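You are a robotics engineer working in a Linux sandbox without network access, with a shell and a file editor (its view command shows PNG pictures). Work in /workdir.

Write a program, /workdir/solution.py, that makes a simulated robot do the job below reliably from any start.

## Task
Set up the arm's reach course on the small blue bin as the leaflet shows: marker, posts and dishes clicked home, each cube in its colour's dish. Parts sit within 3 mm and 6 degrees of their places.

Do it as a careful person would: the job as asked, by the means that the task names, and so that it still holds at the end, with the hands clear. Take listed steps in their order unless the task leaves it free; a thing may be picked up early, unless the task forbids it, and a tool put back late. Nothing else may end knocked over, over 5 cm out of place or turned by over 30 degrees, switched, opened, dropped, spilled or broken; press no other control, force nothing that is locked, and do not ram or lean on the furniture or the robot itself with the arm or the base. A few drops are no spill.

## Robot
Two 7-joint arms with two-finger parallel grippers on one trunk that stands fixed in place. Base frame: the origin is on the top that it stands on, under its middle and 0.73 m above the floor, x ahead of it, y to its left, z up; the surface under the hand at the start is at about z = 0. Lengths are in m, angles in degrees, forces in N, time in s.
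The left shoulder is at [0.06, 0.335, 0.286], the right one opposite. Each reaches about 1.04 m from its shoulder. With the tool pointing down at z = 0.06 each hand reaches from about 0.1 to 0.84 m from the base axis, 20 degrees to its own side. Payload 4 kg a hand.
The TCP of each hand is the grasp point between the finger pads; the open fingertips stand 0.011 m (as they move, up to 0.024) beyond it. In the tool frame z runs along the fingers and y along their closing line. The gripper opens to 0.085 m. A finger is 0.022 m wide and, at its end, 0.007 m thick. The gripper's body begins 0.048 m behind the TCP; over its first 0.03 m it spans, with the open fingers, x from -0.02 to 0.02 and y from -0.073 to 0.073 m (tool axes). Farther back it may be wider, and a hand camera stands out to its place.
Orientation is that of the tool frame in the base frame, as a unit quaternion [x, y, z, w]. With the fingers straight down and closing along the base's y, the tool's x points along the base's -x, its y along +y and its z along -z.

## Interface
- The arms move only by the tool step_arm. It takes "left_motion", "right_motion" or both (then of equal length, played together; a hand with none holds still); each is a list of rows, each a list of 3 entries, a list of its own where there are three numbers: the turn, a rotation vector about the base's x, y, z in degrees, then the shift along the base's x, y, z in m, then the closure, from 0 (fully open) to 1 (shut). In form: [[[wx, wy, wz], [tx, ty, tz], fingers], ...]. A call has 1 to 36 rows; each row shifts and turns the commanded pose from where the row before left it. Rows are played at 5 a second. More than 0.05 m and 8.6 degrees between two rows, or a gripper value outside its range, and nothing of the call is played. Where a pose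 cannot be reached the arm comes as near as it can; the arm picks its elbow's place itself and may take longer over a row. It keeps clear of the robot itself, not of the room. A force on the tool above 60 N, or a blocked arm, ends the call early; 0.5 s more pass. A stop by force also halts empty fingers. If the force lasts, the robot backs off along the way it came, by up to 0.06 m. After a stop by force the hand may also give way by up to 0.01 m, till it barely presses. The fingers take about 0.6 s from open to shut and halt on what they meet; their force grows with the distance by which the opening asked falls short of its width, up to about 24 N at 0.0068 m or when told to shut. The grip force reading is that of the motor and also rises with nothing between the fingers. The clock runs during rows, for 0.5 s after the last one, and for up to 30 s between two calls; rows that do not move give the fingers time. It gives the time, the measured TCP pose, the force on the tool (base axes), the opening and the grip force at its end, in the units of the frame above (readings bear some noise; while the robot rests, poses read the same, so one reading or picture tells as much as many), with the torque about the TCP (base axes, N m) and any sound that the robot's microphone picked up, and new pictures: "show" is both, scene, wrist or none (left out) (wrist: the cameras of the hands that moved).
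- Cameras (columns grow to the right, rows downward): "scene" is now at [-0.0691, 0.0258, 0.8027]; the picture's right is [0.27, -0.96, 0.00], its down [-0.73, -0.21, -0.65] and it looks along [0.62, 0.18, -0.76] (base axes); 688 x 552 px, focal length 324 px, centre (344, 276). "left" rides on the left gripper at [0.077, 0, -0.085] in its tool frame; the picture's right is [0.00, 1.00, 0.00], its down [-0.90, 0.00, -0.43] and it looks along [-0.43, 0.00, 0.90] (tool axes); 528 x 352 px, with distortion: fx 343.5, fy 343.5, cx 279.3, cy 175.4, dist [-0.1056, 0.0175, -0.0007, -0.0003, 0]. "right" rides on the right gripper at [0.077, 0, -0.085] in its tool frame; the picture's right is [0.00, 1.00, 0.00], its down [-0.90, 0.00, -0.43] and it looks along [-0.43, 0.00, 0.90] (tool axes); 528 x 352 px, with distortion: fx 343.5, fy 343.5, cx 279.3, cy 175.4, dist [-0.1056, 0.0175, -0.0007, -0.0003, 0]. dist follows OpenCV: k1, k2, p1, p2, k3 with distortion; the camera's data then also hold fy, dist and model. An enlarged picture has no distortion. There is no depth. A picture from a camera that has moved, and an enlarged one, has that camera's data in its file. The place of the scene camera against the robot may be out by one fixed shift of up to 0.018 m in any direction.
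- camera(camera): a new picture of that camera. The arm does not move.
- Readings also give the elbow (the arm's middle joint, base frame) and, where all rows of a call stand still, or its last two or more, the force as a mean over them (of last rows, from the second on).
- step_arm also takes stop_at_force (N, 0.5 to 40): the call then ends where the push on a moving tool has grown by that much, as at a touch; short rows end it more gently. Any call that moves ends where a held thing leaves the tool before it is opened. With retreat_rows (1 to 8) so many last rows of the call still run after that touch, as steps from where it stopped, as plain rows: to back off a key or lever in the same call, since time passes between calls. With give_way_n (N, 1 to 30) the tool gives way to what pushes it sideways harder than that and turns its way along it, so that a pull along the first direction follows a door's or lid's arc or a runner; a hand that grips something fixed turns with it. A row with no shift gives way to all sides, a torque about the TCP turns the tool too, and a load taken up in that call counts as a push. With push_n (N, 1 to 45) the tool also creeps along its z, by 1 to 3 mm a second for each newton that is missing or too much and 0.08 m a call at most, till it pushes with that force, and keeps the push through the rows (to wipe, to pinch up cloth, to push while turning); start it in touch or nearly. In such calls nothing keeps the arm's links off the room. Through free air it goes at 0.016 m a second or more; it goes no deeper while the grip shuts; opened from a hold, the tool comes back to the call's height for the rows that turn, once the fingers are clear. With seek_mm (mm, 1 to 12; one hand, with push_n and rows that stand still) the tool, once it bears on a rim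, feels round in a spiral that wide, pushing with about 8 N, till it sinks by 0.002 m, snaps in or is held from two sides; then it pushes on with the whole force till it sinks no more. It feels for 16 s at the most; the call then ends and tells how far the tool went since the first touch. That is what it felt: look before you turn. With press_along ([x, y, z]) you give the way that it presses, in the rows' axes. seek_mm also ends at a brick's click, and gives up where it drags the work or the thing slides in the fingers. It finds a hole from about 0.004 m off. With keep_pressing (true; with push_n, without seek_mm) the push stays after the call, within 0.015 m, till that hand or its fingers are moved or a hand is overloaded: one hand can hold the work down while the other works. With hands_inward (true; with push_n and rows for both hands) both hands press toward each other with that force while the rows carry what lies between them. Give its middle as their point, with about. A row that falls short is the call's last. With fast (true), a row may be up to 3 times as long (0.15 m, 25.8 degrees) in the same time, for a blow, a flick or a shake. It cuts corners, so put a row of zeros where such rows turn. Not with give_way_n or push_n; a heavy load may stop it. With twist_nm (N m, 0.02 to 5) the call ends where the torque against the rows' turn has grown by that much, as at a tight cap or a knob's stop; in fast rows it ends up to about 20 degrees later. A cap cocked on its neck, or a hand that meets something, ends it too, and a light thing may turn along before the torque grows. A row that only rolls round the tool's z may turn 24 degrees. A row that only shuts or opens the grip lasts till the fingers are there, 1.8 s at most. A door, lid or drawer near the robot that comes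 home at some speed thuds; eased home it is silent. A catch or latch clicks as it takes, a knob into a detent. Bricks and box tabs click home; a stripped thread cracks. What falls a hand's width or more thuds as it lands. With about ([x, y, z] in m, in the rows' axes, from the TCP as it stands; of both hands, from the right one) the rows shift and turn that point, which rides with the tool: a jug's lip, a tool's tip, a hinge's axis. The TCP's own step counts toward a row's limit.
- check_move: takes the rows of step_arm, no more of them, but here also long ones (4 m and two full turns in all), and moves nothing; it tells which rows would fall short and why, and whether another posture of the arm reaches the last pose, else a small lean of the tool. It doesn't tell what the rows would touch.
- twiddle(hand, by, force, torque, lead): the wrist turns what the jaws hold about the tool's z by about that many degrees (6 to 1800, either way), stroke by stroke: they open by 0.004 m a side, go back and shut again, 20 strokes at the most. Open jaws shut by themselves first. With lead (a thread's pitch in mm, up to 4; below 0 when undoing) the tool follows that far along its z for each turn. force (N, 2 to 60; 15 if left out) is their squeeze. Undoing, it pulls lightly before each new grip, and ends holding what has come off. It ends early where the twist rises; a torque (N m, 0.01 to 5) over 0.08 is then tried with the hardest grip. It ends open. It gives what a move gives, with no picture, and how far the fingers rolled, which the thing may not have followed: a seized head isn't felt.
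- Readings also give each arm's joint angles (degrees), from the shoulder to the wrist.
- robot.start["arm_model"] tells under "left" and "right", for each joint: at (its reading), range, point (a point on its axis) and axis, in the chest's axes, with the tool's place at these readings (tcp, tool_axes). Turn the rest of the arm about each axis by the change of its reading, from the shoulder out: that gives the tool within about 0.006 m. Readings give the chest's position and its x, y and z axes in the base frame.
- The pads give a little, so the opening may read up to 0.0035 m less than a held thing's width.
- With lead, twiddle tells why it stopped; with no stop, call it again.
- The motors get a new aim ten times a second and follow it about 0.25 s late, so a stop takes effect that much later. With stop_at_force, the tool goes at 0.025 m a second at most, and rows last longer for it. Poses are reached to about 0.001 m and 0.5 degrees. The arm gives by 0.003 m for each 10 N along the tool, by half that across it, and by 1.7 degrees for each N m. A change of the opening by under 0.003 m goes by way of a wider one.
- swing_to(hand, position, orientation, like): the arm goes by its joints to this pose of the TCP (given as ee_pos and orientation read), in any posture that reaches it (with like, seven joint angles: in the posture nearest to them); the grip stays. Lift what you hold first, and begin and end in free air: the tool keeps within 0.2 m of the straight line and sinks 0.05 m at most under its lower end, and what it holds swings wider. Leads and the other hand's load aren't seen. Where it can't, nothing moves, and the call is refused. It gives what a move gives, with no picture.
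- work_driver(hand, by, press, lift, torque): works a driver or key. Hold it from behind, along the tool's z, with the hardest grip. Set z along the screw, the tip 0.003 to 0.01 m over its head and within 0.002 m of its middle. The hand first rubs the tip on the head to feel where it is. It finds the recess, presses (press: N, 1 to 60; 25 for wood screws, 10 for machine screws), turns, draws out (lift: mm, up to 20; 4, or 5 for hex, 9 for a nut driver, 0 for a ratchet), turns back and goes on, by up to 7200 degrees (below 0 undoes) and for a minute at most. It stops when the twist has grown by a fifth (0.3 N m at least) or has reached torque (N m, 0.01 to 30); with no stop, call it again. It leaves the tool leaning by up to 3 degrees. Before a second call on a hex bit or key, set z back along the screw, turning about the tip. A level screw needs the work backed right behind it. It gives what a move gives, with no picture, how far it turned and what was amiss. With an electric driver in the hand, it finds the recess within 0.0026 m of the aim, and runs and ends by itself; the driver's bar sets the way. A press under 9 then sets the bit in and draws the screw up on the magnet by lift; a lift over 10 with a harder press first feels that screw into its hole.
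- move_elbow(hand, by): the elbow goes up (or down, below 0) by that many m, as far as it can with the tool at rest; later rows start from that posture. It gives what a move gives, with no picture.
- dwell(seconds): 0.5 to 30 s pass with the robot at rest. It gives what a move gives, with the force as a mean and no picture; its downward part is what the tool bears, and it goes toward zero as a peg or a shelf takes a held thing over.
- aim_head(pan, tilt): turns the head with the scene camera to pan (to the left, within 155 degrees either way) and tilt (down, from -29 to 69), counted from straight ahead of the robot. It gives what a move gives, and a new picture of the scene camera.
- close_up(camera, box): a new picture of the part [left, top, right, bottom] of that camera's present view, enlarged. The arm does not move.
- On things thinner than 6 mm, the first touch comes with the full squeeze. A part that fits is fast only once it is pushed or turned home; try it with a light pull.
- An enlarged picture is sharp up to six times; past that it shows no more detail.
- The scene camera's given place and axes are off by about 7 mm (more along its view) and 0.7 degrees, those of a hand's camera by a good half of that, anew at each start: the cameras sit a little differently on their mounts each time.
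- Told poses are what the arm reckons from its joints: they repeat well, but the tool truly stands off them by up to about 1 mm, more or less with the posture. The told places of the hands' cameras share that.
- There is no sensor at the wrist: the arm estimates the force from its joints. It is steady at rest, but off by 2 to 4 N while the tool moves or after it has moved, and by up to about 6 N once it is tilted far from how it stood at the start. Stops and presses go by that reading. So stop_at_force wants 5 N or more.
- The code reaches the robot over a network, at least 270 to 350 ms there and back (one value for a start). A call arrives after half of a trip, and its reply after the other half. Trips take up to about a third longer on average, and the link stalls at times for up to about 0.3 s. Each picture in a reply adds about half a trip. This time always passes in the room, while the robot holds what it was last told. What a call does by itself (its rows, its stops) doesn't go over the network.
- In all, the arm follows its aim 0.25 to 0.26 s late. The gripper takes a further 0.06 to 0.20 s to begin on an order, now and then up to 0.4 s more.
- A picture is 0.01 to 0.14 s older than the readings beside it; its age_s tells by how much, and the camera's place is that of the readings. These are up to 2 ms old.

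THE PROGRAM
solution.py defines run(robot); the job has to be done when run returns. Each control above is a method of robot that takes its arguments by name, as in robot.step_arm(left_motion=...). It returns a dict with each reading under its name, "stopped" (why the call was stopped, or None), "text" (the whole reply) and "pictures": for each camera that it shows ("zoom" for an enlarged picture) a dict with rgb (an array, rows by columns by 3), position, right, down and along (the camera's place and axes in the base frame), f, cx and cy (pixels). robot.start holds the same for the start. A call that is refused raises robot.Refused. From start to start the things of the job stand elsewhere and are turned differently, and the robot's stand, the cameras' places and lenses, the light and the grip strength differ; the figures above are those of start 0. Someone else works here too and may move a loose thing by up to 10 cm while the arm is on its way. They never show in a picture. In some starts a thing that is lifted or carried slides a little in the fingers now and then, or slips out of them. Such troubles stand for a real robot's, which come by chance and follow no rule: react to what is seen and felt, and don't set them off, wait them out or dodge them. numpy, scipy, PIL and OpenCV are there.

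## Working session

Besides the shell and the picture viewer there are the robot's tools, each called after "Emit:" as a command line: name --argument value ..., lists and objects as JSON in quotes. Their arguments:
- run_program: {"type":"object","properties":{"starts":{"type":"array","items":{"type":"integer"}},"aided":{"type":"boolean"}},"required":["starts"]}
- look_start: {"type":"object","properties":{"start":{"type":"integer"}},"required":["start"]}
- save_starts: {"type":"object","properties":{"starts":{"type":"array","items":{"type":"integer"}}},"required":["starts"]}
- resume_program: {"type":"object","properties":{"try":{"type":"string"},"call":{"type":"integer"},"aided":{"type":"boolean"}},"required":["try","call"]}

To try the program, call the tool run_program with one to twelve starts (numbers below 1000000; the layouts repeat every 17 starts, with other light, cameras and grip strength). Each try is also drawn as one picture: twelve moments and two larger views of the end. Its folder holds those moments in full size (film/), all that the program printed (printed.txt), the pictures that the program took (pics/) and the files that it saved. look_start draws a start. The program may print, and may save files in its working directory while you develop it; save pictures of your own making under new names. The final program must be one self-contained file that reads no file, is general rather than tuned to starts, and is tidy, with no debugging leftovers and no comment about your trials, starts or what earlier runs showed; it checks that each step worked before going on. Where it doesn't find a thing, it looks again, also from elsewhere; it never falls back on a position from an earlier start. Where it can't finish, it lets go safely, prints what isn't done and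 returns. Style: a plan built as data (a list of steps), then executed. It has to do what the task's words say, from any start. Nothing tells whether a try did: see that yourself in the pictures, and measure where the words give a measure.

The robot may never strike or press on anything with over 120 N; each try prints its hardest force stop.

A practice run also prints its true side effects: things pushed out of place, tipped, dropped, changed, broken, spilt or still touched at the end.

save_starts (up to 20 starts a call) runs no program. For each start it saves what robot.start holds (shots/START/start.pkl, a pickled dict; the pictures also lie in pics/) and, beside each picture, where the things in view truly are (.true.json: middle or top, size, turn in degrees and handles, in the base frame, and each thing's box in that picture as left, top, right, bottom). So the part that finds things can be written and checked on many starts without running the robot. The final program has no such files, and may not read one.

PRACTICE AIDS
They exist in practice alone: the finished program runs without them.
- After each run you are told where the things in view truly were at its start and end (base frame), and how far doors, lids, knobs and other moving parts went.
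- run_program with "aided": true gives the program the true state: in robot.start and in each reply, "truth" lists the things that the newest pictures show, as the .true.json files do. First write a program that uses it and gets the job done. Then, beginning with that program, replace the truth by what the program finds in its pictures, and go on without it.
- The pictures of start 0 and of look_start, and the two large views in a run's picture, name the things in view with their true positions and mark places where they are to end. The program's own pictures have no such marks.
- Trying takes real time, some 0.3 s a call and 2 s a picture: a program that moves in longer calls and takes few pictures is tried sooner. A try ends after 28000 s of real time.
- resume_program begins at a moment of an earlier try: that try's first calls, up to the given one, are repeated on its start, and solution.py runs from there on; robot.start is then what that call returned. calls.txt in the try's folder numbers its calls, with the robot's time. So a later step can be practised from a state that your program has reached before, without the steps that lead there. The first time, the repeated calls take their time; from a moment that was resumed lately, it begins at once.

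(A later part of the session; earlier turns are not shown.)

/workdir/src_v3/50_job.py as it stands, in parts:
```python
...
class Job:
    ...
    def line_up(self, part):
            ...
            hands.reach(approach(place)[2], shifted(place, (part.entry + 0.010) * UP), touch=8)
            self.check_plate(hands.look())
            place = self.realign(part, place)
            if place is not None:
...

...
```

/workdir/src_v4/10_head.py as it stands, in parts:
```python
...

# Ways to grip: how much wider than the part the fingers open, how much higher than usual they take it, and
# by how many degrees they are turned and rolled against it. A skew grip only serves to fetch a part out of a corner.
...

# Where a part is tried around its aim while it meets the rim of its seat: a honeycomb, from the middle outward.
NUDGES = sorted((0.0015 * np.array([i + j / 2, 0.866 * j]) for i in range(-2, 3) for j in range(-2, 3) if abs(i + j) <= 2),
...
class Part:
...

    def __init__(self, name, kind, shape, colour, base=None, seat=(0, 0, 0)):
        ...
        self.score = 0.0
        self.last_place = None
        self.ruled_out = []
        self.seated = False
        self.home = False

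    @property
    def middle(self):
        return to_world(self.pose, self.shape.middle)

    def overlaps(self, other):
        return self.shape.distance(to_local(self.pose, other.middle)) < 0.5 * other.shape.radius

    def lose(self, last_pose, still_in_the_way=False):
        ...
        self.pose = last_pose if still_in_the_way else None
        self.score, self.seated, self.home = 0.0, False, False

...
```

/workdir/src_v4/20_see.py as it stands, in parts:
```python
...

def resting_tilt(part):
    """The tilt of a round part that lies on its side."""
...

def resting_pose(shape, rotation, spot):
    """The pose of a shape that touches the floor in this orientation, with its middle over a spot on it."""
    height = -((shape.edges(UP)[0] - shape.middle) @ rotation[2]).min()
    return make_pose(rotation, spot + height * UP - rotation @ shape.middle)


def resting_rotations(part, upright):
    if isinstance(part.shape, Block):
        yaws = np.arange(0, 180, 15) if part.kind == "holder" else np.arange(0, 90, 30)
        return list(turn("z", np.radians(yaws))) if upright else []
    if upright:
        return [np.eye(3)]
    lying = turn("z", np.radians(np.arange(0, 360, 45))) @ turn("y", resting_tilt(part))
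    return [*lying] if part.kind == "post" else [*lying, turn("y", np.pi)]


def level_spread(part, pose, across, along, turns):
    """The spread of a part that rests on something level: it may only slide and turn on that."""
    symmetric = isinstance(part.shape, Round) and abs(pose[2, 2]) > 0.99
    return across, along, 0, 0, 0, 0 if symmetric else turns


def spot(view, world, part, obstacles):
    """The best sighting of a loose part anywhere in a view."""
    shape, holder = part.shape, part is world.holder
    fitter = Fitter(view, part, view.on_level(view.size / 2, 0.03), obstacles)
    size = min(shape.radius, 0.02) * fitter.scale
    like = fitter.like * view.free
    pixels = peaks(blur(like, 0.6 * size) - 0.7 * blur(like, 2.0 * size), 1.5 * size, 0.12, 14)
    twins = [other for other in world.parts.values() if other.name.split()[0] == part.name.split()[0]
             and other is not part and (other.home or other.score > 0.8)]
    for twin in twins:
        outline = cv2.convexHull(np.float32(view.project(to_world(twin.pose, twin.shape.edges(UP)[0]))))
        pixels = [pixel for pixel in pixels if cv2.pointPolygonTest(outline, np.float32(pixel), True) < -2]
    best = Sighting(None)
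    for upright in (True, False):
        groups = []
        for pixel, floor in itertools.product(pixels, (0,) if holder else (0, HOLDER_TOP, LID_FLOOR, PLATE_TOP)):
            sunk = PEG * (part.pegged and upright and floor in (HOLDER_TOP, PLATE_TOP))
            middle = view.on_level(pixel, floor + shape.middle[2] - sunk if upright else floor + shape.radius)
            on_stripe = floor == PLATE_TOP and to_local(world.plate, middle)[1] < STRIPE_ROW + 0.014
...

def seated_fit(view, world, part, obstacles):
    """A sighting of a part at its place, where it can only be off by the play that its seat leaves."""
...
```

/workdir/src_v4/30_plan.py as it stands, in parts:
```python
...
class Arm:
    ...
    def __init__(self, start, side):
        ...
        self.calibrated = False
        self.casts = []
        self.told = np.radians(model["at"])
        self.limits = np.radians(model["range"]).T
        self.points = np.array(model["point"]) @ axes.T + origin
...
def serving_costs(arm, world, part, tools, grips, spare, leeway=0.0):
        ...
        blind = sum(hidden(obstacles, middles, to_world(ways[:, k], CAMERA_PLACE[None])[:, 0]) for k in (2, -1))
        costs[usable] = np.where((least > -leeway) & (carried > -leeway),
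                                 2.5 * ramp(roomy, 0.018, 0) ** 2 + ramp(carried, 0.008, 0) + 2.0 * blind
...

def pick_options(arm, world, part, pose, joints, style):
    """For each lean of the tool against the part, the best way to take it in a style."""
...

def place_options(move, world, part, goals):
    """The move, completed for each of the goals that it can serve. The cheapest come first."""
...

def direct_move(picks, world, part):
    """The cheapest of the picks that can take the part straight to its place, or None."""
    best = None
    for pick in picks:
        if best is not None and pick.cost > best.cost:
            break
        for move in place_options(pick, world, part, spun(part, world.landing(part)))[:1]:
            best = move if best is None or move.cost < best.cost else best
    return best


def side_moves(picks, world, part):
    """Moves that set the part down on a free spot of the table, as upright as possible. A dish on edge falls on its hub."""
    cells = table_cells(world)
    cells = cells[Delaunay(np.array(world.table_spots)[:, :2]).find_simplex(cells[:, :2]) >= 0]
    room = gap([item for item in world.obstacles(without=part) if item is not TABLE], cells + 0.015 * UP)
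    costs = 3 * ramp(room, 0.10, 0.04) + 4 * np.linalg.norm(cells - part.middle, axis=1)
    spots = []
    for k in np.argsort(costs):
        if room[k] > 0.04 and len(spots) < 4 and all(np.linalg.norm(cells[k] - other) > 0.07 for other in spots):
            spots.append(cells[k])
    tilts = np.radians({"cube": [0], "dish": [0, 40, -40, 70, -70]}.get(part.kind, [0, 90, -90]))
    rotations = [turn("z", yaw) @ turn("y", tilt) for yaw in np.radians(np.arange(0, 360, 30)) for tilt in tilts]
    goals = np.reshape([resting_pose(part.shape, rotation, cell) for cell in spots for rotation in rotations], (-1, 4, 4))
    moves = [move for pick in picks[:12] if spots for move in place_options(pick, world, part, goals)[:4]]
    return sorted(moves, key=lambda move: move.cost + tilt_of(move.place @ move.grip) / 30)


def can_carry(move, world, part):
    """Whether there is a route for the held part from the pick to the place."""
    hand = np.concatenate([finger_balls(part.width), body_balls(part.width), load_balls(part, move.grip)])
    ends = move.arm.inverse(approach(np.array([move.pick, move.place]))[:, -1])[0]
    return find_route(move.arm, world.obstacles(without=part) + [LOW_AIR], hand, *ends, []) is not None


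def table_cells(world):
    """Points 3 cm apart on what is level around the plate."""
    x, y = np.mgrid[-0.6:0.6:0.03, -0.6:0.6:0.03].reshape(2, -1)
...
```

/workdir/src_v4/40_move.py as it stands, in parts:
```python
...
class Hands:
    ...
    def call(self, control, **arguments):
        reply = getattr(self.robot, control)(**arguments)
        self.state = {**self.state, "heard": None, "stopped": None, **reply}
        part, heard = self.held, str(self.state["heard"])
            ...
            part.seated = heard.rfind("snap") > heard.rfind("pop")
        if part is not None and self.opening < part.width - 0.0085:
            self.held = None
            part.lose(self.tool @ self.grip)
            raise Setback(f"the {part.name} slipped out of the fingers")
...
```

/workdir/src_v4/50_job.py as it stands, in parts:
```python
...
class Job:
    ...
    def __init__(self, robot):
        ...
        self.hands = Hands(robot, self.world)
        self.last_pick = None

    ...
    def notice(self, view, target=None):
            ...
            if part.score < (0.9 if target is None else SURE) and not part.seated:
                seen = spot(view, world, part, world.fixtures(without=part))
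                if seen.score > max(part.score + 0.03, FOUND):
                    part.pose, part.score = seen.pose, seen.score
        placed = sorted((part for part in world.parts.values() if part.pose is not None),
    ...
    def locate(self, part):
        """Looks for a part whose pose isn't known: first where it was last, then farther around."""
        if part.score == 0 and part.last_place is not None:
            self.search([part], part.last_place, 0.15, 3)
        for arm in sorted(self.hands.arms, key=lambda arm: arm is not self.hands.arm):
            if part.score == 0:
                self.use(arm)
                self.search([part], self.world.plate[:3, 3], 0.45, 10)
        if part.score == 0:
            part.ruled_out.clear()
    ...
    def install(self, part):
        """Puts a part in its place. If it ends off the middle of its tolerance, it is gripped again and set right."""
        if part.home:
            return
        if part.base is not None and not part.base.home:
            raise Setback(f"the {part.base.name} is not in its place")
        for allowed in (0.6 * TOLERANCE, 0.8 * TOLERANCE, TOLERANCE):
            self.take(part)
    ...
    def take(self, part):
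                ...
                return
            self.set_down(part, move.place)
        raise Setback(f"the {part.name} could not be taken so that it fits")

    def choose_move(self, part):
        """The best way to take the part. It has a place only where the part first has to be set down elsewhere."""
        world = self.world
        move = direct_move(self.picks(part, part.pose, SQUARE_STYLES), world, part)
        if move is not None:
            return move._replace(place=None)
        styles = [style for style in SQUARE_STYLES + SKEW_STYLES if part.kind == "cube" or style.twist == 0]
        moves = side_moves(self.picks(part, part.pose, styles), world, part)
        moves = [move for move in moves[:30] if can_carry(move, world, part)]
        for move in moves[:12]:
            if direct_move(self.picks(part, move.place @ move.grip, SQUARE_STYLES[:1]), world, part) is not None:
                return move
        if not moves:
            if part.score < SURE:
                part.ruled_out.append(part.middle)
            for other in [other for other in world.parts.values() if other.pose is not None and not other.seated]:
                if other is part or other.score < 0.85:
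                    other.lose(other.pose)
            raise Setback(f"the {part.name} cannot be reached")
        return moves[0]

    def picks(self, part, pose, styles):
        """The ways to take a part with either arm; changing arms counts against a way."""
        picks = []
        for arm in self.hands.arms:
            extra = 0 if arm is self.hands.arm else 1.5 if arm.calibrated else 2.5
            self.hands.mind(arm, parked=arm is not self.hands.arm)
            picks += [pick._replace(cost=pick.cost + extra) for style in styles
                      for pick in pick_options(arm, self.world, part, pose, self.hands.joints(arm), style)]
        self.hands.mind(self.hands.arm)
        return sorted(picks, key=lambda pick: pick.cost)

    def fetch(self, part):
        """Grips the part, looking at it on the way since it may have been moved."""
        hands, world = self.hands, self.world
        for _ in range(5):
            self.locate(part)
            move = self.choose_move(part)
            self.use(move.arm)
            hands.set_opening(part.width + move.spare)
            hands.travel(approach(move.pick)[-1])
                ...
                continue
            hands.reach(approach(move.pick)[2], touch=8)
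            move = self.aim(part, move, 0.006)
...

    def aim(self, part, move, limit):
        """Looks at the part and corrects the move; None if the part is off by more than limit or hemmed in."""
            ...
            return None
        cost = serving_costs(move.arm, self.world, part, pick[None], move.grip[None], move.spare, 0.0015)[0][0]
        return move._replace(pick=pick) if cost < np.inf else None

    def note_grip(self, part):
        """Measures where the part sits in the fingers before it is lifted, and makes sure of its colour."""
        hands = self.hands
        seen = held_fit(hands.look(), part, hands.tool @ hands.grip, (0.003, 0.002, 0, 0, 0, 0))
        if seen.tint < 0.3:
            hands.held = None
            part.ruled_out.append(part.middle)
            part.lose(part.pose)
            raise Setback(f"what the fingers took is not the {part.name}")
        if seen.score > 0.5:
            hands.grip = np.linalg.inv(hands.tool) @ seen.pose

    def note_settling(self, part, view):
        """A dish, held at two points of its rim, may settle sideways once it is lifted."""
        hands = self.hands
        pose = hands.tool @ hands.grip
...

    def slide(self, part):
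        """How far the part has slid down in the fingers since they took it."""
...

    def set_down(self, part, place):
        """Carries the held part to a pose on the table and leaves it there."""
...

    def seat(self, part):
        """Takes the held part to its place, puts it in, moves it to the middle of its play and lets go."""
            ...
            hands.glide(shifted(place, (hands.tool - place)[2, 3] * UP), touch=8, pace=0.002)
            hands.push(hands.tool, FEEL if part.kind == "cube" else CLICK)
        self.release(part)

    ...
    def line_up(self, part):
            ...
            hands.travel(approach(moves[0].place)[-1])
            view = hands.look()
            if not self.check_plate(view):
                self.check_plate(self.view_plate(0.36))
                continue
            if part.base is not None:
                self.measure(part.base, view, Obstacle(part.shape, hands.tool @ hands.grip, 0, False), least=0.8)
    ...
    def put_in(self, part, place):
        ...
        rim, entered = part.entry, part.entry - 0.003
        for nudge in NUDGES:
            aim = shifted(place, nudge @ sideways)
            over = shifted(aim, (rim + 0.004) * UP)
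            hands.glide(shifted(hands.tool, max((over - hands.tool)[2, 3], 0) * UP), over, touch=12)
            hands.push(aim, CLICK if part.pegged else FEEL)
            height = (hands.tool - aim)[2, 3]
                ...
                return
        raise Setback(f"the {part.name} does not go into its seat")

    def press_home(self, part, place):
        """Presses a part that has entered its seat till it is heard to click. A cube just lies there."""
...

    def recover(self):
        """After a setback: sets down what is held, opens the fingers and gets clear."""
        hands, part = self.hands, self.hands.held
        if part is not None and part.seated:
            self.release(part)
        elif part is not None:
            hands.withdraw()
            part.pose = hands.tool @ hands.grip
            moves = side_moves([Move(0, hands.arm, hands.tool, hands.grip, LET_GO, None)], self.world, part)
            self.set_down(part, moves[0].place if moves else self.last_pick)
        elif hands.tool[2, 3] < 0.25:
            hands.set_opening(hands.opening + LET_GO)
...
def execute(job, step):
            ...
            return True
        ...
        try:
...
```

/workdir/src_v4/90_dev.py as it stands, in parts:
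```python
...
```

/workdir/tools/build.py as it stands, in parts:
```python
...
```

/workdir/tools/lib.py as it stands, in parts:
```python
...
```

```bash
cd /workdir && python3 - <<'EOF'
import re
def sub(path, old, new, count=1):
    s=open(path).read()
    assert s.count(old)>=1, (path, old)
    assert count!=1 or s.count(old)==1, (path, old, s.count(old))
    open(path,'w').write(s.replace(old,new))
H,S,P,M,J=[f'src/{n}.py' for n in('10_head','20_see','30_plan','40_move','50_job')]

# ---- head
s=open(H).read()
a=s.index('# Ways to grip:'); b=s.index('# Where a part is tried around')
s=s[:a]+'''# Square grips: how much wider than the part the fingers open, and how much higher than usual they take it.
# Rough grips, which only serve to fetch a part out of a corner, open by more.
Style = namedtuple("Style", "spare higher")
STYLES = (Style(0.016, 0), Style(0.009, 0.004))
ROUGH_SPARES = (0.012, 0.022, 0.032, 0.070)

# The tilts (degrees) at which a part that has fallen can lie on the level.
LYING = {"marker": (90, 47, 180), "post": (90,), "dish": (42, 180, 90), "cube": ()}

# Forces (N) that feel for a seat, that find a peg's hole, that click a part home and that overcome a stiff catch.
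FEEL, PROBE, CLICK, STIFF = 6, 11, 17, 27

'''+s[b:]
open(H,'w').write(s)
sub(H,'''        self.last_place = None
        self.ruled_out = []
''','''        self.last_place = None
        self.ruled_out = []
        self.failed_picks = []
        self.propped = False
''')
sub(H,'''    def overlaps(self, other):''','''    @property
    def strayed(self):
        """Whether the part has ever been lost, so that it may lie any way up."""
        return self.last_place is not None

    def overlaps(self, other):''')

# ---- see
s=open(S).read()
a=s.index('def resting_tilt(part):'); b=s.index('def seated_fit(')
s=s[:a]+'''def resting_pose(shape, rotation, spot):
    """The pose of a shape that touches the floor in this orientation, with its middle over a spot on it."""
    height = -((shape.edges(UP)[0] - shape.middle) @ rotation[2]).min()
    return make_pose(rotation, spot + height * UP - rotation @ shape.middle)


def tilted(tilts, step):
    """Rotations that tilt a thing by each of the angles toward every side, step apart (degrees)."""
    return [turn("z", np.radians(side)) @ turn("y", np.radians(tilt))
            for tilt in tilts for side in range(0, 360 if tilt % 180 else 1, step)]


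def stance_rotations(part, stance):
    """The orientations from which a part is fitted that is "upright", "lying" or "propped" on something."""
    if stance == "lying":
        return tilted(LYING[part.kind], 45)
    if stance == "propped":
        return tilted({"cube": (0, 28), "post": (70, 110)}.get(part.kind, (0, 25, 65, 115, 155, 180)), 45)
    yaws = {"holder": range(0, 180, 15), "cube": range(0, 90, 30)}.get(part.kind, [0])
    return turn("z", np.radians(yaws))


def freedom(part, pose, propped, shift, angle):
    """The spread and the axes for fitting a loose part. Unless it is propped, it only slides and turns on the level."""
    symmetric = isinstance(part.shape, Round)
    if propped:
        return dict(spread=(shift, shift, shift, angle, angle, 0 if symmetric else angle), axes=pose[:3, :3])
    if part.kind == "holder":
        return dict(spread=(shift, 8 * shift, 0, 0, 0, min(angle, 8)), axes=pose[:3, :3])
    return dict(spread=(shift, shift, 0, 0, 0, 0 if symmetric and abs(pose[2, 2]) > 0.99 else angle))


def colour_patches(fitter, world):
    """The pixels where a part's colour gathers, but for those on the known parts of that colour."""
    view, part = fitter.view, fitter.part
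    size = min(part.shape.radius, 0.02) * fitter.scale
    like = fitter.like * view.free
    pixels = peaks(blur(like, 0.6 * size) - 0.7 * blur(like, 2.0 * size), 1.5 * size, 0.12, 14)
    for twin in world.parts.values():
        if twin is not part and twin.name.split()[0] == part.name.split()[0] and (twin.home or twin.score > 0.8):
            outline = cv2.convexHull(np.float32(view.project(to_world(twin.pose, twin.shape.edges(UP)[0]))))
            pixels = [pixel for pixel in pixels if cv2.pointPolygonTest(outline, np.float32(pixel), True) < -2]
    return pixels


def footings(fitter, world, pixels, stance):
    """The spots on which a part that shows at one of the pixels may rest."""
    view, part, holder = fitter.view, fitter.part, fitter.part is world.holder
    for pixel, floor in itertools.product(pixels, (0,) if holder else (0, HOLDER_TOP, LID_FLOOR, PLATE_TOP)):
        sunk = PEG * (part.pegged and stance == "upright" and floor in (HOLDER_TOP, PLATE_TOP))
        height = {"upright": part.shape.middle[2] - sunk, "lying": part.shape.radius, "propped": 0.022}[stance]
        middle = view.on_level(pixel, floor + height)
        on_stripe = floor == PLATE_TOP and to_local(world.plate, middle)[1] < STRIPE_ROW + 0.014
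        if ((holder or world.floor(middle) == floor) and np.linalg.norm(middle - world.plate[:3, 3]) < 0.6
                and not (on_stripe and part.name.startswith("yellow")) and not hidden(fitter.obstacles, middle, view.eye)
                and all(np.linalg.norm(middle - place) > 0.03 for place in part.ruled_out)):
            yield np.append(middle[:2], floor - sunk + 0.005 * (stance == "propped"))


def spot(view, world, part, obstacles):
    """The best sighting of a loose part anywhere in a view, and whether it is propped on something."""
    fitter = Fitter(view, part, view.on_level(view.size / 2, 0.03), obstacles)
    pixels = colour_patches(fitter, world)
    best, best_propped = Sighting(None), False
    for stance, trust in (("upright", 1), ("lying", 0.9), ("propped", 0.8))[:3 if part.strayed else 1]:
        propped = stance == "propped"
        for footing in itertools.islice(footings(fitter, world, pixels, stance), 3 - propped):
            for rotation in stance_rotations(part, stance):
                start = resting_pose(part.shape, rotation, footing)
                seen = fitter.fit(start, stages=Fitter.STAGES, **freedom(part, start, propped, 0.005 + 0.003 * propped, 20))
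                if trust * seen.score * seen.alone > best.score:
                    best, best_propped = seen._replace(score=trust * seen.score * seen.alone), propped
        if best.score > SURE:
            break
    return best, best_propped


def visible_share(view, part, pose, obstacles):
    corners = to_world(pose, part.shape.edges(UP)[0][::3])
    return (view.shows(view.project(corners)) & ~hidden(obstacles, corners, view.eye, 0.002)).mean()


def follow(view, part, obstacles):
    """A new sighting of a loose part near its known pose. One with a peg that lies may be end for end."""
    fitter = Fitter(view, part, part.middle, obstacles)
    if part.middle[2] > PLATE_TOP and abs(part.pose[2, 2]) > 0.9 and not part.propped:
        return fitter.refit(part.pose, (0.002, 0.002, 0.001, 2, 2, 6 * (part.kind == "cube")))
    seen = fitter.refit(part.pose, **freedom(part, part.pose, part.propped, 0.004, 6))
    if part.pegged and abs(part.pose[2, 2]) < 0.5:
        start = seen.pose @ make_pose(turn("x", np.pi), 2 * part.shape.middle)
        flipped = fitter.refit(start, **freedom(part, start, part.propped, 0.004, 6))
        return flipped if flipped.score > seen.score + 0.02 else seen
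    return seen


'''+s[b:]
open(S,'w').write(s)
EOF
sed -i 's/        return dict(spread=(shift, 8 \* shift, 0, 0, 0, min(angle, 8)), axes=pose\[:3, :3\])/        return dict(spread=(shift, 8 * shift if angle > 8 else shift, 0, 0, 0, min(angle, 8)), axes=pose[:3, :3])/' src/20_see.py; grep -n "holder\":" -A1 src/20_see.py; cat tools/t_spot2.py | head -40; cat tools/t_drop.py; cat tools/t_plan.py
```

```text
390:    yaws = {"holder": range(0, 180, 15), "cube": range(0, 90, 30)}.get(part.kind, [0])
391-    return turn("z", np.radians(yaws))
--
399:    if part.kind == "holder":
400-        return dict(spread=(shift, 8 * shift if angle > 8 else shift, 0, 0, 0, min(angle, 8)), axes=pose[:3, :3])
import sys; sys.path.insert(0,'/workdir/tools')
from lk import *
from collections import defaultdict
def views(run):
    if run.startswith('008'):
        for f in sorted(glob.glob(f'/workdir/runs/{run}/v?.pkl')):
            p,t=pickle.load(open(f,'rb')); yield f[-6:-4],p,t,None,0.085,None
    else:
        for f in sorted(glob.glob(f'/workdir/runs/{run}/look*.pkl'))[:17]:
            d=pickle.load(open(f,'rb')); d['pic']['rgb']=cv2.imdecode(d['pic']['png'],1)
            if d['mount'] is not None and not d['held']: yield f[-7:-4],d['pic'],d['truth'],d['mount'],d.get('opening',0.085),d['tool']
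for run in sys.argv[1:]:
    s=int(run.split('start')[1]); res=defaultdict(list); casts=[]; t0=time.time(); nv=0
    for nm,p,T,mount,op,tool in views(run):
        nv+=1; A=layout(s)+list(T); W=World(build_kit()); pl=[t for t in A if t['name']=='peg plate'][0]
        W.plate=level_pose(*pl['centre'][:2],PLATE_TOP,np.radians(pl['yaw']))
        for t in A:
            if 'leaflet' in t['name']: W.leaflet=level_pose(*t['centre'][:2],0,np.radians(t['yaw']))@make_pose(place=(0,-0.0965,0))
        casts.append(grey_balance(p['rgb'])); v=View(p,np.zeros(6) if mount is None else mount,np.median(casts,0))
        if tool is None: tool=v.told@np.linalg.inv(make_pose(CAMERA_AXES,CAMERA_PLACE))
        for c in hand_hulls(op): v.cover(to_world(tool,c))
        for part in [W.holder]+list(W.parts.values()):
            s_=spot(v,W,part,W.fixtures(part))
            if s_.score>FOUND:
                if part is W.holder: part.pose=s_.pose; continue
                m=to_world(s_.pose,[0,0,part.shape.height/2]); c=truth_of(A,part); t=min(c,key=lambda t:np.linalg.norm(m-t['centre'])) if c else None
                ok=t is not None and np.linalg.norm(m-t['centre'])<0.016
                res[(part.kind,*np.round(t['centre'][:2],2)) if ok else ('FALSE',nm,part.name,*m.round(2))].append((part.name[0],int(100*s_.score)))
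    print(run,'%.1fs/view'%((time.time()-t0)/max(nv,1)),'found',sum(k[0]!='FALSE' for k in res),'best',sorted(max(x[1] for x in r) for k,r in res.items() if k[0]!='FALSE')[:4])
    for k,r in res.items():
        if k[0]=='FALSE' or len({x[0] for x in r})>1: print('    ',*k,r)
"""random dropped poses -> can the planner get the part home?"""
import sys; sys.path.insert(0,'/workdir/tools')
from t_why import *
rng=np.random.default_rng(int(sys.argv[1]))
for name,tilt in eval(sys.argv[2]):
  out=[]
  for trial in range(int(sys.argv[3])):
    s=int(rng.integers(17)); J,k=setup(s); W=J.world; H=J.hands
    W.table_spots += [*to_world(W.plate, [(x * 0.08, y * 0.14, 0) for x in (-1, 1) for y in (-1, 1)]), *(arm.shoulder for arm in H.arms)]
    p=W.parts[name]
    if p.pose is None: continue
    for q in W.parts.values():
        if q is p: break
        q.pose=W.goal(q); q.home=True
    a,b=p.middle,W.goal(p)[:3,3]
    for _ in range(500):
        c=a+(b-a)*rng.random()+rng.normal(0,0.04,3); c[2]=W.floor(c)
        pose=resting_pose(p.shape,turn('z',rng.random()*6.28)@turn('y',np.radians(tilt)),c)
        if gap(W.things(without=p),to_world(pose,p.shape.edges(UP)[0])).min()>-0.0005: break
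    p.pose=pose; p.score=.9; n=0; t0=time.time()
    try:
        while n<4:
            m=J.choose_move(p)
            if m.place is None: break
            n+=1; q=m.place@m.grip
            if p.kind=='dish' and tilt_of(q)>45:
                ax=unit(np.cross(UP,q[:3,2])); R=Rotation.from_rotvec(-ax*np.radians(tilt_of(q)-40)).as_matrix()@q[:3,:3]
                q=resting_pose(p.shape,R,to_world(q,p.shape.middle)*(1,1,0))
            p.pose=q
        r=str(n)
    except Setback as e: r='X%d'%n
    out.append(r+{0:'',PLATE_TOP:'p',LID_FLOOR:'l',HOLDER_TOP:'h'}[c[2]]+('(%d:%.0fmm)'%(s,1000*(gap(W.things(without=p),to_world(pose,p.shape.middle)))) if r[0] in 'X4' else ''))
  print(name,tilt,' '.join(out),flush=True)
import sys; sys.path.insert(0,'/workdir/tools')
from t_why import *
for s in map(int,sys.argv[1:]):
    J,k=setup(s); W=J.world; H=J.hands; out='%d:'%s; t0=time.time()
    W.table_spots += [*to_world(W.plate, [(x * 0.08, y * 0.14, 0) for x in (-1, 1) for y in (-1, 1)]), *(arm.shoulder for arm in H.arms)]
    for p in W.parts.values():
        if p.pose is not None:
          try:
            m=J.choose_move(p)
            if m.arm is not H.arm:
                H.state={**H.state,H.arm.side+'_joint angles':np.degrees(H.arm.inverse(H.arm.parking[None])[0][0])}; H.select(m.arm); m.arm.calibrated=True
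            a=np.degrees(np.arctan2(m.grip[0,2],-m.grip[2,2]))
            o=' %s%s a%d c%.1f%s'%(''.join(w[:1] for w in p.name.split()),'' if m.arm.side=='left' else '(R)',round(a),m.cost,' SIDE%s'%m.place[:2,3].round(2) if m.place is not None else '')
            hand=np.concatenate([finger_balls(p.width+m.spare),body_balls(p.width+m.spare)])
            q1=m.arm.inverse(approach(m.pick)[-1:])[0][0]
            r1=find_route(m.arm,W.obstacles()+[LOW_AIR],hand,H.joints(),q1,[])
            pl_=[m] if m.place is not None else place_options(m,W,p,spun(p,W.goal(p)))
            q2=m.arm.inverse(approach(pl_[0].place)[-1:])[0][0]
            r2=find_route(m.arm,W.obstacles(p)+[LOW_AIR],np.concatenate([hand,load_balls(p,m.grip)]),q1,q2,[])
            o+=' r%s%s'%tuple('X' if x is None else len(x)-1 for x in(r1,r2))
            H.state={**H.state,m.arm.side+'_joint angles':np.degrees(q2)}
            if m.cost>2.5 or 'X' in o or 'R' in o or m.spare!=0.016: out+=o+' sp%d |'%(m.spare*1000)
          except Setback as e: out+=' !!'+str(e)
        p.pose=W.goal(p); p.home=True
    print(out,'%.0fs'%(time.time()-t0),flush=True)
```

```bash
cd /workdir && cat > tools/ed.py <<'EOF'
H,S,P,M,J,D=[f'/workdir/src/{n}.py' for n in('10_head','20_see','30_plan','40_move','50_job','90_dev')]
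def sub(path, old, new):
    s=open(path).read()
    assert s.count(old)==1, (path, old, s.count(old))
    open(path,'w').write(s.replace(old,new))
def span(path, first, after, new):
    s=open(path).read()
    assert s.count(first)==1, (first, s.count(first))
    a=s.index(first); b=s.index(after,a+1) if after else len(s)
    open(path,'w').write(s[:a]+new+s[b:])
EOF
python3 - <<'EOF'
import sys; sys.path.insert(0,'/workdir/tools')
from ed import *
span(S,'def freedom(','def colour_patches','''def freedom(part, pose, propped, shifts, angle):
    """The spread and the axes for fitting a loose part. Unless it is propped, it only slides and turns on the level."""
    symmetric = isinstance(part.shape, Round)
    if propped:
        return dict(spread=(*shifts, angle, angle, 0 if symmetric else angle), axes=pose[:3, :3])
    spins = symmetric and abs(pose[2, 2]) > 0.99
    return dict(spread=(*shifts[:2], 0, 0, 0, 0 if spins else angle), axes=turn("z", yaw_of(pose)))


''')
sub(S,'''        propped = stance == "propped"
        for footing''','''        propped = stance == "propped"
        spread = ((0.005, 0.04), 8) if part is world.holder else ([0.008 if propped else 0.005] * 3, 20)
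        for footing''')
sub(S,"**freedom(part, start, propped, 0.005 + 0.003 * propped, 20))","**freedom(part, start, propped, *spread))")
sub(S,"freedom(part, part.pose, part.propped, 0.004, 6)","freedom(part, part.pose, part.propped, [0.004] * 3, 6)")
sub(S,"freedom(part, start, part.propped, 0.004, 6)","freedom(part, start, part.propped, [0.004] * 3, 6)")

# ---- plan
sub(P,"(least > -leeway) & (carried > -leeway)","(least > -leeway) & (carried > -4 * leeway)")
sub(P,'''        self.casts = []
''','''        self.casts = []
        self.grip_middles = [0.0]
''')
span(P,'def pick_options(','def place_options(','''def off_floor(tools, floor, opening, reach, least=0.0):
    """The tool poses, raised till the fingertips' corners clear the floor, and by least in any case."""
    corners = [(x, side * opening / 2, reach) for x in (-FINGER_HALF, FINGER_HALF) for side in (-1, 1)]
    short = floor + 0.002 - to_world(tools, corners)[..., 2].min(-1)
    return shifted(tools, np.maximum(short, least)[..., None] * UP)


def best_picks(arm, world, part, joints, tools, grips, costs, spare, leeway=0.0):
    """From each column of a table of tool poses, the cheapest that clears the part and its surroundings."""
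    opening = part.width + spare
    hand = np.concatenate([finger_balls(opening) + (0, 0, 0, 0.005), body_balls(opening)])
    free = (part.shape.distance(to_world(np.linalg.inv(grips), hand[:, :3])) - hand[:, 3]).min(-1)
    tried = np.isfinite(costs) & (free > -0.003) & (tilt_of(tools) > 179 - STEEPEST)
    costs = np.where(tried, costs + 0.8 * np.radians(180 - tilt_of(tools)) ** 2, np.inf)
    for failed in part.failed_picks:
        alike = np.einsum("...ij,ij->...j", tools[..., :3, :3], failed[:3, :3])
        costs += 2.0 * (np.abs(alike[..., 1]) > 0.85) + 2.0 * (alike.sum(-1) > 2.5)
    if tried.any():
        serving, postures = serving_costs(arm, world, part, tools[tried], grips[tried], spare, leeway)
        costs[tried] += serving + 0.25 * np.abs(postures - joints).max(1) + 0.1 * np.abs(postures[:, 6])
    return [Move(costs[best, k], arm, tools[best, k], grips[best, k], spare, None)
            for k, best in enumerate(costs.argmin(0)) if costs[best, k] < np.inf]


def square_picks(arm, world, part, joints, pose, styles=STYLES):
    """For each style and each lean of the tool against the part, the best way to take it at a pose."""
    shape, reach, bases = part.shape, finger_reach(part.width), spun(part, pose)[:, None]
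    leans = np.radians(np.arange(-180, 180, 10))
    rotations = TOOL_DOWN @ turn("y", leans)
    lowest = {"dish": 0.005, "cube": 0.011}.get(part.kind, max(PEG + 0.004, shape.height - 0.046))
    heights = np.where(np.cos(leans) > 0.2, lowest + 0.010 * np.cos(leans) + FINGER_HALF * np.abs(np.sin(leans)),
                       shape.middle[2])
    usual = bases @ make_pose(rotations, heights[:, None] * UP - (reach - 0.010) * rotations[:, :, 2])
    for spare, higher in styles if len(bases) else ():
        tools = off_floor(usual, world.floor(to_world(pose, shape.middle)), part.width + spare, reach, higher)
        grips = np.linalg.inv(tools) @ bases
        axis = to_world(grips, np.linspace(shape.low, shape.high, 40)[:, None] * UP)
        padded = (np.abs(axis[..., 0]) < FINGER_HALF) & (axis[..., 2] < reach) & (axis[..., 2] > reach - 0.037)
        contact = padded.mean(-1) * (shape.high - shape.low) / min(shape.high - shape.low, 0.016)
        costs = 2 * ramp(contact, 1, 0.5) + 8 * np.abs(bases[..., 2, 1]) + 1.2 * (leans - 0.1) ** 2 + 200 * higher
        yield from best_picks(arm, world, part, joints, tools, grips, np.where(contact > 0.5, costs, np.inf), spare)


def rough_picks(arm, world, part, joints):
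    """Ways to get the part's middle between the fingers, however it is turned against them."""
    reach = finger_reach(part.width)
    leans, rolls = np.radians(np.mgrid[-60:61:15, -20:21:20]).reshape(2, -1)
    rotations = turn("z", np.radians(np.arange(0, 360, 15)))[:, None] @ TOOL_DOWN @ turn("y", leans) @ turn("x", rolls)
    usual = make_pose(rotations, part.middle - (reach - 0.007) * rotations[..., 2])
    for spare in (spare for spare in ROUGH_SPARES if part.width + spare <= FULL_OPENING):
        tools = off_floor(usual, world.floor(part.middle), part.width + spare, reach)
        grips = np.linalg.inv(tools) @ part.pose
        across, _, depth = np.moveaxis(grips[..., :3, :3] @ part.shape.middle + grips[..., :3, 3], -1, 0)
        costs = 3 + 3 * np.abs(rolls) + 60 * spare + 3 * np.abs(grips[..., 1, 2]) + 3 * ramp(depth, reach - 0.005, reach)
        costs[(np.abs(across) > 0.7 * FINGER_HALF) | (depth > reach)] = np.inf
        yield from best_picks(arm, world, part, joints, tools, grips, costs, spare, leeway=0.001)


''')
span(P,'def direct_move(','def can_carry(','''def direct_move(picks, world, part):
    """The cheapest of the picks that can take the part straight to its place and keep that in view, or None."""
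    best = None
    for pick in picks:
        if best is not None and pick.cost > best.cost:
            break
        if -45 < np.degrees(np.arctan2(pick.grip[0, 2], -pick.grip[2, 2])) < 65:
            for move in place_options(pick, world, part, spun(part, world.landing(part)))[:1]:
                best = move if best is None or move.cost < best.cost else best
    return best


def side_moves(picks, world, part, rotations):
    """Moves that set the part down on a free spot of the table in one of the orientations, turned any way.

    The more upright it ends, the earlier the move comes.
    """
    cells = table_cells(world)
    cells = cells[Delaunay(np.array(world.table_spots)[:, :2]).find_simplex(cells[:, :2]) >= 0]
    room = gap([item for item in world.obstacles(without=part) if item is not TABLE], cells + 0.015 * UP)
    costs = 3 * ramp(room, 0.10, 0.04) + 4 * np.linalg.norm(cells - part.middle, axis=1)
    spots = []
    for k in np.argsort(costs):
        if room[k] > 0.04 and len(spots) < 4 and all(np.linalg.norm(cells[k] - other) > 0.07 for other in spots):
            spots.append(cells[k])
    rotations = [turn("z", yaw) @ rotation for yaw in np.radians(np.arange(0, 360, 30)) for rotation in rotations]
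    goals = np.array([resting_pose(part.shape, rotation, cell) for cell in spots for rotation in rotations])
    moves = [move for pick in picks[:12] if spots for move in place_options(pick, world, part, goals)[:4]]
    return sorted(moves, key=lambda move: move.cost + tilt_of(move.place @ move.grip) / 30)


def set_down_rotations(part):
    """The orientations in which a part may be set down. A dish left on edge falls toward its hub."""
    return turn("y", np.radians({"cube": [0], "dish": [0, 42, -42, 70, -70]}.get(part.kind, [0, 90, -90])))


''')

# ---- move
sub(M,'''        reply = getattr(self.robot, control)(**arguments)
''','''        before, reply = self.tool, getattr(self.robot, control)(**arguments)
''')
sub(M,'''self.opening < part.width - 0.0085:
            self.held = None
            part.lose(self.tool @ self.grip)''','''self.opening < 0.004:
            self.held = None
            part.lose(before @ self.grip)''')
sub(H,"self.score, self.seated, self.home = 0.0, False, False","self.score, self.seated, self.home = 0.0, False, False")

# ---- job
sub(J,'''                seen = spot(view, world, part, world.fixtures(without=part))
                if seen.score > max(part.score + 0.03, FOUND):
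                    part.pose, part.score = seen.pose, seen.score''','''                seen, propped = spot(view, world, part, world.fixtures(without=part))
                if seen.score > max(part.score + 0.03, FOUND):
                    part.pose, part.score, part.propped = seen.pose, seen.score, propped''')
sub(J,'''        if part.score == 0:
            part.ruled_out.clear()
''','''        if part.score == 0:
            part.ruled_out.clear()
            part.last_place = part.last_place if part.strayed else self.world.plate[:3, 3]
''')
sub(J,"if part.score == 0 and part.last_place is not None:","if part.score == 0 and part.strayed:")
sub(J,"self.set_down(part, move.place)","self.set_down(part, move)")
span(J,'    def choose_move(','    def fetch(','''    def choose_move(self, part):
        """The best way to take the part. It has a place only where the part first has to be set down elsewhere."""
        world = self.world
        picks = self.picks(square_picks, part, part.pose)
        move = direct_move(picks, world, part) if tilt_of(part.pose) < 10 and not part.propped else None
        if move is not None:
            return move._replace(place=None)
        move = (self.side_move(part, picks, set_down_rotations(part))
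                or self.side_move(part, self.picks(rough_picks, part), [part.pose[:3, :3]]))
        if move is None:
            if part.score < SURE:
                part.ruled_out.append(part.middle)
            for other in [other for other in world.parts.values() if other.pose is not None and not other.seated]:
                if other is part or other.score < 0.85:
                    other.lose(other.pose)
            raise Setback(f"the {part.name} cannot be reached")
        return move

    def side_move(self, part, picks, rotations):
        """A move that sets the part down, if possible so that it can go to its place from there; or None."""
        world, first = self.world, None
        moves = (move for move in side_moves(picks, world, part, rotations)[:30] if can_carry(move, world, part))
        for move in itertools.islice(moves, 10):
            first, pose = first or move, move.place @ move.grip
            if tilt_of(pose) > 10 or direct_move(self.picks(square_picks, part, pose, STYLES[:1]), world, part):
                return move
        return first

    def picks(self, finder, part, *arguments):
        """The finder's ways to take a part with either arm; changing arms counts against a way."""
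        hands, picks = self.hands, []
        for arm in hands.arms:
            extra = 0 if arm is hands.arm else 1.5 if arm.calibrated else 2.5
            hands.mind(arm, parked=arm is not hands.arm)
            picks += [pick._replace(cost=pick.cost + extra)
                      for pick in finder(arm, self.world, part, hands.joints(arm), *arguments)]
        hands.mind(hands.arm)
        return sorted(picks, key=lambda pick: pick.cost)

''')
span(J,'            hands.reach(approach(move.pick)[2], touch=8)','    def aim(','''            part.failed_picks.append(move.pick)
            hands.reach(approach(move.pick)[2], touch=8)
            move = self.aim(part, move, 0.006)
            if move is None:
                part.failed_picks.pop()
                hands.glide(shifted(hands.tool, -BACK * hands.tool[:3, 2]))
                continue
            hands.reach(move.pick, touch=8)
            self.grasp(part, move)
            part.failed_picks.clear()
            return move
        raise Setback(f"the {part.name} was not where it had been seen")

    def grasp(self, part, move):
        """Shuts the fingers. A grip that is to take the part to its place has to have its very width."""
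        hands = self.hands
        hands.set_opening(0)
        if hands.opening < 0.004 or (move.place is None and not -0.005 < hands.opening - part.width < 0.004):
            part.lose(part.pose, still_in_the_way=True)
            raise Setback(f"the fingers missed the {part.name}")
        hands.held, hands.grip = part, np.linalg.inv(hands.tool) @ move.pick @ move.grip
        hands.grip[1, 3] = move.grip[1, 3] + np.median(hands.arm.grip_middles)
        self.way_back = move._replace(place=hands.tool, grip=hands.grip)
        if move.place is None:
            self.note_grip(part)

''')
sub(J,"self.last_pick = None","self.way_back = None")
sub(J,"move.grip[None], move.spare, 0.0015)","move.grip[None], move.spare, 0.002)")
span(J,'    def note_grip(','    def slide(','''    def note_grip(self, part):
        """Measures where the part sits in the fingers before it is lifted, and makes sure of its colour."""
        hands = self.hands
        seen = held_fit(hands.look(), part, hands.tool @ hands.grip, (0.003, 0.001, 0, 0, 0, 0))
        if seen.tint < 0.3:
            hands.held = None
            part.ruled_out.append(part.middle)
            part.lose(part.pose)
            raise Setback(f"what the fingers took is not the {part.name}")
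        if seen.score > 0.5:
            hands.grip = np.linalg.inv(hands.tool) @ seen.pose
            hands.arm.grip_middles.append(hands.grip[1, 3])
            hands.grip[1, 3] = np.median(hands.arm.grip_middles)

''')
span(J,'    def set_down(','    def seat(','''    def set_down(self, part, move):
        """Carries the held part to the move's place on the table and leaves it there."""
        hands = self.hands
        hands.withdraw()
        hands.travel(approach(move.place)[-1])
        if not hands.glide(approach(move.place)[2], shifted(move.place, 0.008 * UP), touch=6):
            hands.push(move.place, FEEL, depth=0.004)
        self.release(part, move.place @ move.grip)

    def release(self, part, pose):
        hands = self.hands
        part.pose, part.score, part.propped, hands.held = pose, FOLLOWED, False, None
        hands.set_opening(max(part.width, hands.opening) + LET_GO)
        hands.withdraw()

''')
sub(J,'''            hands.push(hands.tool, FEEL if part.kind == "cube" else CLICK)
        self.release(part)''','''            hands.push(hands.tool, FEEL if part.kind == "cube" else CLICK)
        self.release(part, hands.tool @ hands.grip)''')
sub(J,'''            view = hands.look()
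            self.check_plate(view)
            if part.kind == "dish":
                self.note_settling(part, view)
''','''            self.check_plate(hands.look())
''')
sub(J,'''        for nudge in NUDGES:
''','''        for tried, nudge in enumerate(NUDGES):
''')
sub(J,"hands.push(aim, CLICK if part.pegged else FEEL)","hands.push(aim, FEEL if not part.pegged else PROBE if tried else CLICK)")
sub(J,'''                return
        raise Setback(f"the {part.name} does not go into its seat")
''','''                return
            place = self.aim_anew(part, place)
        raise Setback(f"the {part.name} does not go into its seat")

    def aim_anew(self, part, place):
        """Corrects the place while the part rests on the rim. The bin may have moved, and a dish in the fingers."""
        hands, view = self.hands, self.hands.look()
        self.check_plate(view)
        landing, pose = self.world.landing(part), hands.tool @ hands.grip
        if part.kind == "dish":
            resting = shifted(pose, ((landing - pose)[2, 3] + part.entry) * UP)
            seen = held_fit(view, part, resting, (0.004, 0.001, 0, 0, 3, 0))
            if seen.score > SURE:
                hands.grip[0, 3] += (seen.pose - pose)[:2, 3] @ hands.tool[:2, 0]
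                hands.grip[2, 3] += (seen.pose - pose)[:2, 3] @ hands.tool[:2, 2]
        return self.tool_for(part, landing, place)
''')
span(J,'    def recover(','        elif hands.tool[2, 3] < 0.25','''    def recover(self):
        """After a setback: sets down what is held, opens the fingers and gets clear."""
        hands, part = self.hands, self.hands.held
        if part is not None and part.seated:
            self.release(part, hands.tool @ hands.grip)
        elif part is not None:
            hands.withdraw()
            part.pose = hands.tool @ hands.grip
            held = Move(0, hands.arm, hands.tool, hands.grip, LET_GO, None)
            self.set_down(part, (side_moves([held], self.world, part, set_down_rotations(part)) + [self.way_back])[0])
''')
sub(J,'''        if part.home:
            return
        if part.base is not None and not part.base.home:
            raise Setback(f"the {part.base.name} is not in its place")
        for allowed in (0.6 * TOLERANCE,''','''        if part.home or not (part.base is None or part.base.home):
            return
        for allowed in (0.55 * TOLERANCE,''')
sub(J,'''"""Puts a part in its place. If it ends off the middle of its tolerance, it is gripped again and set right."""''',
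'''"""Puts a part in its place, if what carries it is there. One that ends well off the middle is set right."""''')
sub(J,'''        except (Setback, job.hands.robot.Refused) as trouble:
            print(f"{step.title}''','''        except Exception as trouble:
            print(f"{step.title}''')
sub(J,'''        except (Setback, job.hands.robot.Refused) as trouble:
            print(f"getting''','''        except Exception as trouble:
            print(f"getting''')

# ---- dev
span(D,'@_wrap(Job, "note_settling")','@_wrap(Job, "grip_higher")','''@_wrap(Job, "aim_anew")
def _(old, self, part, place):
    g = self.hands.grip.copy(); _J["fits"] = []; p = old(self, part, place)
    _log("   ANEW", _J["fits"], _mm(to_local(g, self.hands.grip[:3, 3])), _mm((p - place)[:3, 3]), _inhand(self, part)); return p
''')
sub(D,'g = self.hands.grip; _J["fits"] = []; old(self, part)','g = self.hands.grip.copy(); _J["fits"] = []; old(self, part)')
sub(D,'''            raise
    try:''','''            raise
        except Exception:
            _log("Error", _tb.format_exc()); _J["stop"] = True
            raise
    try:''')
sub(D,'''"" if m.place is None else "SIDE %s" % m.place[:3, 3].round(2))''','''"" if m.place is None else "SIDE %s tilt %.0f->%.0f%s" % (m.place[:3, 3].round(2), tilt_of(part.pose), tilt_of(m.place @ m.grip), " propped" * part.propped), "cpu%.0f" % _time.process_time())''')
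sub(D,"parts={q.name:","propped=[q.name for q in w.parts.values() if q.propped], strayed={q.name: q.last_place for q in w.parts.values()}, parts={q.name:")
sub(D,'''@_wrap(Part, "lose")''','''@_wrap(Job, "recover")
def _(old, self):
    try: old(self)
    except Exception as e: _log("!! RECOVER", e if isinstance(e, Setback) else _tb.format_exc()); raise
@_wrap(Part, "lose")''')
sub('/workdir/tools/lk.py',"        if q.pose is not None and q.score>SURE","        q.propped=q.name in d.get('propped',()); q.last_place=d.get('strayed',{}).get(q.name)\n        if q.pose is not None and q.score>SURE")
EOF
python3 tools/build.py 8; cat tools/t_why.py | head -30
```

```text
2051 lines
import sys; sys.path.insert(0,'/workdir/tools')
from lib import *
class R: Refused=KeyError
def setup(s,upto=None):
    d=pickle.load(open(f'/workdir/shots/{s}/start.pkl','rb')); r=R(); r.start=d
    J=Job(r); W=J.world; H=J.hands; A=layout(s); W.stay_high=False
    g=lambda n:[t for t in A if n in t['name']]
    pl=g('peg plate')[0]; W.plate=level_pose(*pl['centre'][:2],PLATE_TOP,np.radians(pl['yaw']))
    if g('leaflet'): t=g('leaflet')[0]; W.leaflet=level_pose(*t['centre'][:2],0,np.radians(t['yaw']))@make_pose(place=(0,-0.0965,0))
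    elif s==3: W.leaflet=level_pose(-0.11,0.10,0,np.radians(90))
    else: W.leaflet=W.plate@make_pose(place=(0,0.30,-PLATE_TOP))
    if g('holder'): t=g('holder')[0]; W.holder.pose=level_pose(*t['centre'][:2],0,np.radians(t['yaw']))
    pool={k:g('target '+k) for k in('dish','cube')}
    for p in W.parts.values():
        c=(pool[p.kind] and [pool[p.kind].pop()]) if p.kind in pool else truth_of(A,p)
        if not c: continue
        t=c[0]; Rm=turn('z',np.radians(t['yaw']))@turn('y',np.radians(t['tilt']))
        p.pose=make_pose(Rm,np.array(t['centre'])-Rm@[0,0,p.shape.height/2]); p.score=1; W.table_spots.append(p.middle)
    for a in H.arms: H.state={**H.state,a.side+'_joint angles':np.degrees(a.inverse(a.parking[None])[0][0])}
    H.arm.calibrated=True; H.select(H.arm)
    for p in W.parts.values():
        if p.name==upto: break
        if upto: p.pose=W.goal(p); p.home=True
    return J,bool(g('leaflet'))
if __name__=='__main__':
  ims=[]
  for s,n in [(3,'yellow cube'),(3,'orange cube'),(8,'orange dish'),(10,'start marker'),(13,'green cube'),(14,'orange cube'),(16,'start marker'),(16,'pink cube'),(1,'start marker')]:
    J,k=setup(s,n); W=J.world; p=W.parts[n]
    x,y=np.meshgrid(np.arange(-.2,.2,.001),np.arange(.2,-.2,-.001)); im=np.zeros(x.shape+(3,),np.uint8)
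    for z in np.arange(0.005,0.3,0.01):
```

```bash
cd /workdir && python3 - <<'EOF'
import sys; sys.path.insert(0,'/workdir/tools')
from ed import *
sub(J,'''                hands.grip[0, 3] += (seen.pose - pose)[:2, 3] @ hands.tool[:2, 0]
                hands.grip[2, 3] += (seen.pose - pose)[:2, 3] @ hands.tool[:2, 2]
''','''                hands.grip = np.linalg.inv(hands.tool) @ shifted(pose, (seen.pose - pose)[:3, 3] * (1, 1, 0))
''')
sub(J,"if tilt_of(pose) > 10 or direct_move(","if tilt_of(pose) < 10 and direct_move(")
EOF
export OMP_NUM_THREADS=1
(python3 tools/t_plan.py 0 1 2 3 4 5 6 7 8 > /tmp/p1.txt 2>&1 &) ; python3 tools/t_plan.py 9 10 11 12 13 14 15 16; sleep 20; cat /tmp/p1.txt
```

```text
9: 6s
10: sm a80 c6.8 SIDE[ 0.37 -0.02] r11 sp9 | 6s
11: sm a-40 c2.5 r22 sp16 | 6s
12: 6s
13: gc a-30 c6.3 SIDE[0.8  0.41] r21 sp22 | 7s
14: sm a80 c2.9 SIDE[ 0.4  -0.05] r11 sp16 | yp a-30 c3.9 SIDE[ 0.35 -0.1 ] r22 sp16 | oc a-30 c5.0 SIDE[0.74 0.38] r21 sp22 | 7s
15: 6s
16: pc a-30 c5.2 SIDE[0.67 0.45] r11 sp22 | 7s
0: 6s
1: sm(R) a30 c4.8 r12 sp16 | yp(R) a20 c0.8 r22 sp16 | gp(R) a-30 c1.3 r22 sp16 | op(R) a20 c0.7 r22 sp16 | pp(R) a20 c0.8 r12 sp16 | yd a-20 c2.8 r12 sp16 | 5s
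2: 6s
3: !!the yellow cube cannot be reached oc a30 c8.1 SIDE[ 0.22 -0.13] rX4 sp12 | 51s
```

```bash
cd /workdir && export OMP_NUM_THREADS=1 && cat > tools/t_prop.py <<'EOF'
"""t_prop.py run 'part name' n... : spot a strayed part in looks"""
import sys; sys.path.insert(0,'/workdir/tools')
from lk import *
run,name=sys.argv[1:3]; ims=[]
for n in sys.argv[3:]:
    J,d=restore(run,n); W=J.world; p=W.parts[name]; p.last_place=np.zeros(3); v=d['view']; t0=time.time()
    s,pr=spot(v,W,p,W.fixtures(without=p)); im=d['pic']['rgb'][...,::-1].copy(); out=''
    if s.pose is not None:
        m=to_world(s.pose,[0,0,p.shape.height/2]); T=truth_of(d['truth'],p)
        if T: t=min(T,key=lambda t:np.linalg.norm(m-t['centre'])); out='err %s tilt %.0f/%s'%(np.round((m-t['centre'])*1000,1),tilt_of(s.pose),t['tilt'])
        for x in v.project(to_world(s.pose,Fitter(v,p,m).outline(s.pose).points)): cv2.circle(im,tuple(np.int32(x.round())),0,(255,0,0),-1)
    print(n,'%.2f'%s.score,pr,out,'%.1fs'%(time.time()-t0)); ims.append(im)
cv2.imwrite('/tmp/o.png',mont(ims,2))
EOF
python3 tools/t_prop.py 013_start30 'pink dish' 71 72 73 173 174 175; grep -n -A22 "== put in the start marker" runs/013_start31/log.txt | cut -c1-150
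```

```text
71 0.31 True err [ -1.4  11.3 -24.5] tilt 164/136 2.0s
72 0.00 False  0.0s
73 0.59 True err [-0.1 -0.  -2.3] tilt 136/136 3.5s
173 0.00 False  0.0s
174 0.60 True err [-0.9 -0.1 -2.3] tilt 136/136 2.8s
175 0.59 True err [-0.9 -0.1 -2.5] tilt 136/136 2.7s
20: 118.9 == put in the start marker #35 cpu29
21- 118.9  move start marker left lean50 cost4.3 spare9 
22- 129.3   look014 #38
23- 129.3    aim ok s0.72 at[0.485, 0.012, 0.016] err[11.3, 0.7, 0.0] tilt90.0/90 moved [-0.4, 0.6, 0.0]
24- 133.7   look015 #40
25- 133.7    aim ok s0.72 at[0.486, 0.012, 0.016] err[11.6, 0.9, 0.0] tilt90.0/90 moved [0.3, 0.2, 0.0]
26- 137.7    closed 0.0312 24.6 [-1.3, 0.1, 3.5]
27- 137.7   look016 #43
28- 137.7    noted [0.53, 0.49] [0.0, -0.1, 0.8] true-est(part axes)[0.0, 0.2, 10.8] tilt90.0/90
29- 150.3   look017 #48
30- 150.3    plate True 8 [-0.1, 0.0, 0.0] 0.00 z0.1330
31- 155.1   look018 #50
32- 155.1    plate True 2 [-0.2, 0.1, 0.0] -0.01 z0.1330
33- 161.1    pushed 17 - before [-0.7, 0.4] vs landing [0.2, 0.1, 0.7] 
34- 163.4    pushed 17 - before [0.1, 0.1] vs landing [0.1, 0.1, 0.6] 
35- 166.6    pushed 27 - before [0.1, 0.2] vs landing [0.4, 0.3, -1.6] 
36- 166.6    REGRIP true-est(part axes)[-0.9, 0.1, 13.6] tilt0.6/179
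37- 170.3    closed 0.0312 24.8 [-2.6, -1.1, -0.7]
38- 173.6    pushed 27 - before [0.3, 0.6] vs landing [1.1, 0.3, 3.3] 
39- 173.6 !! SETBACK the start marker does not click
40- 194.8  move start marker left lean0 cost1.1 spare16 
41- 199.8   look019 #70
42- 199.8    aim REPLAN s0.82 at[0.397, -0.048, 0.015] err[-0.4, -0.6, 0.0] tilt180.0/180 moved [-2.5, -1.3, -12.0]
```

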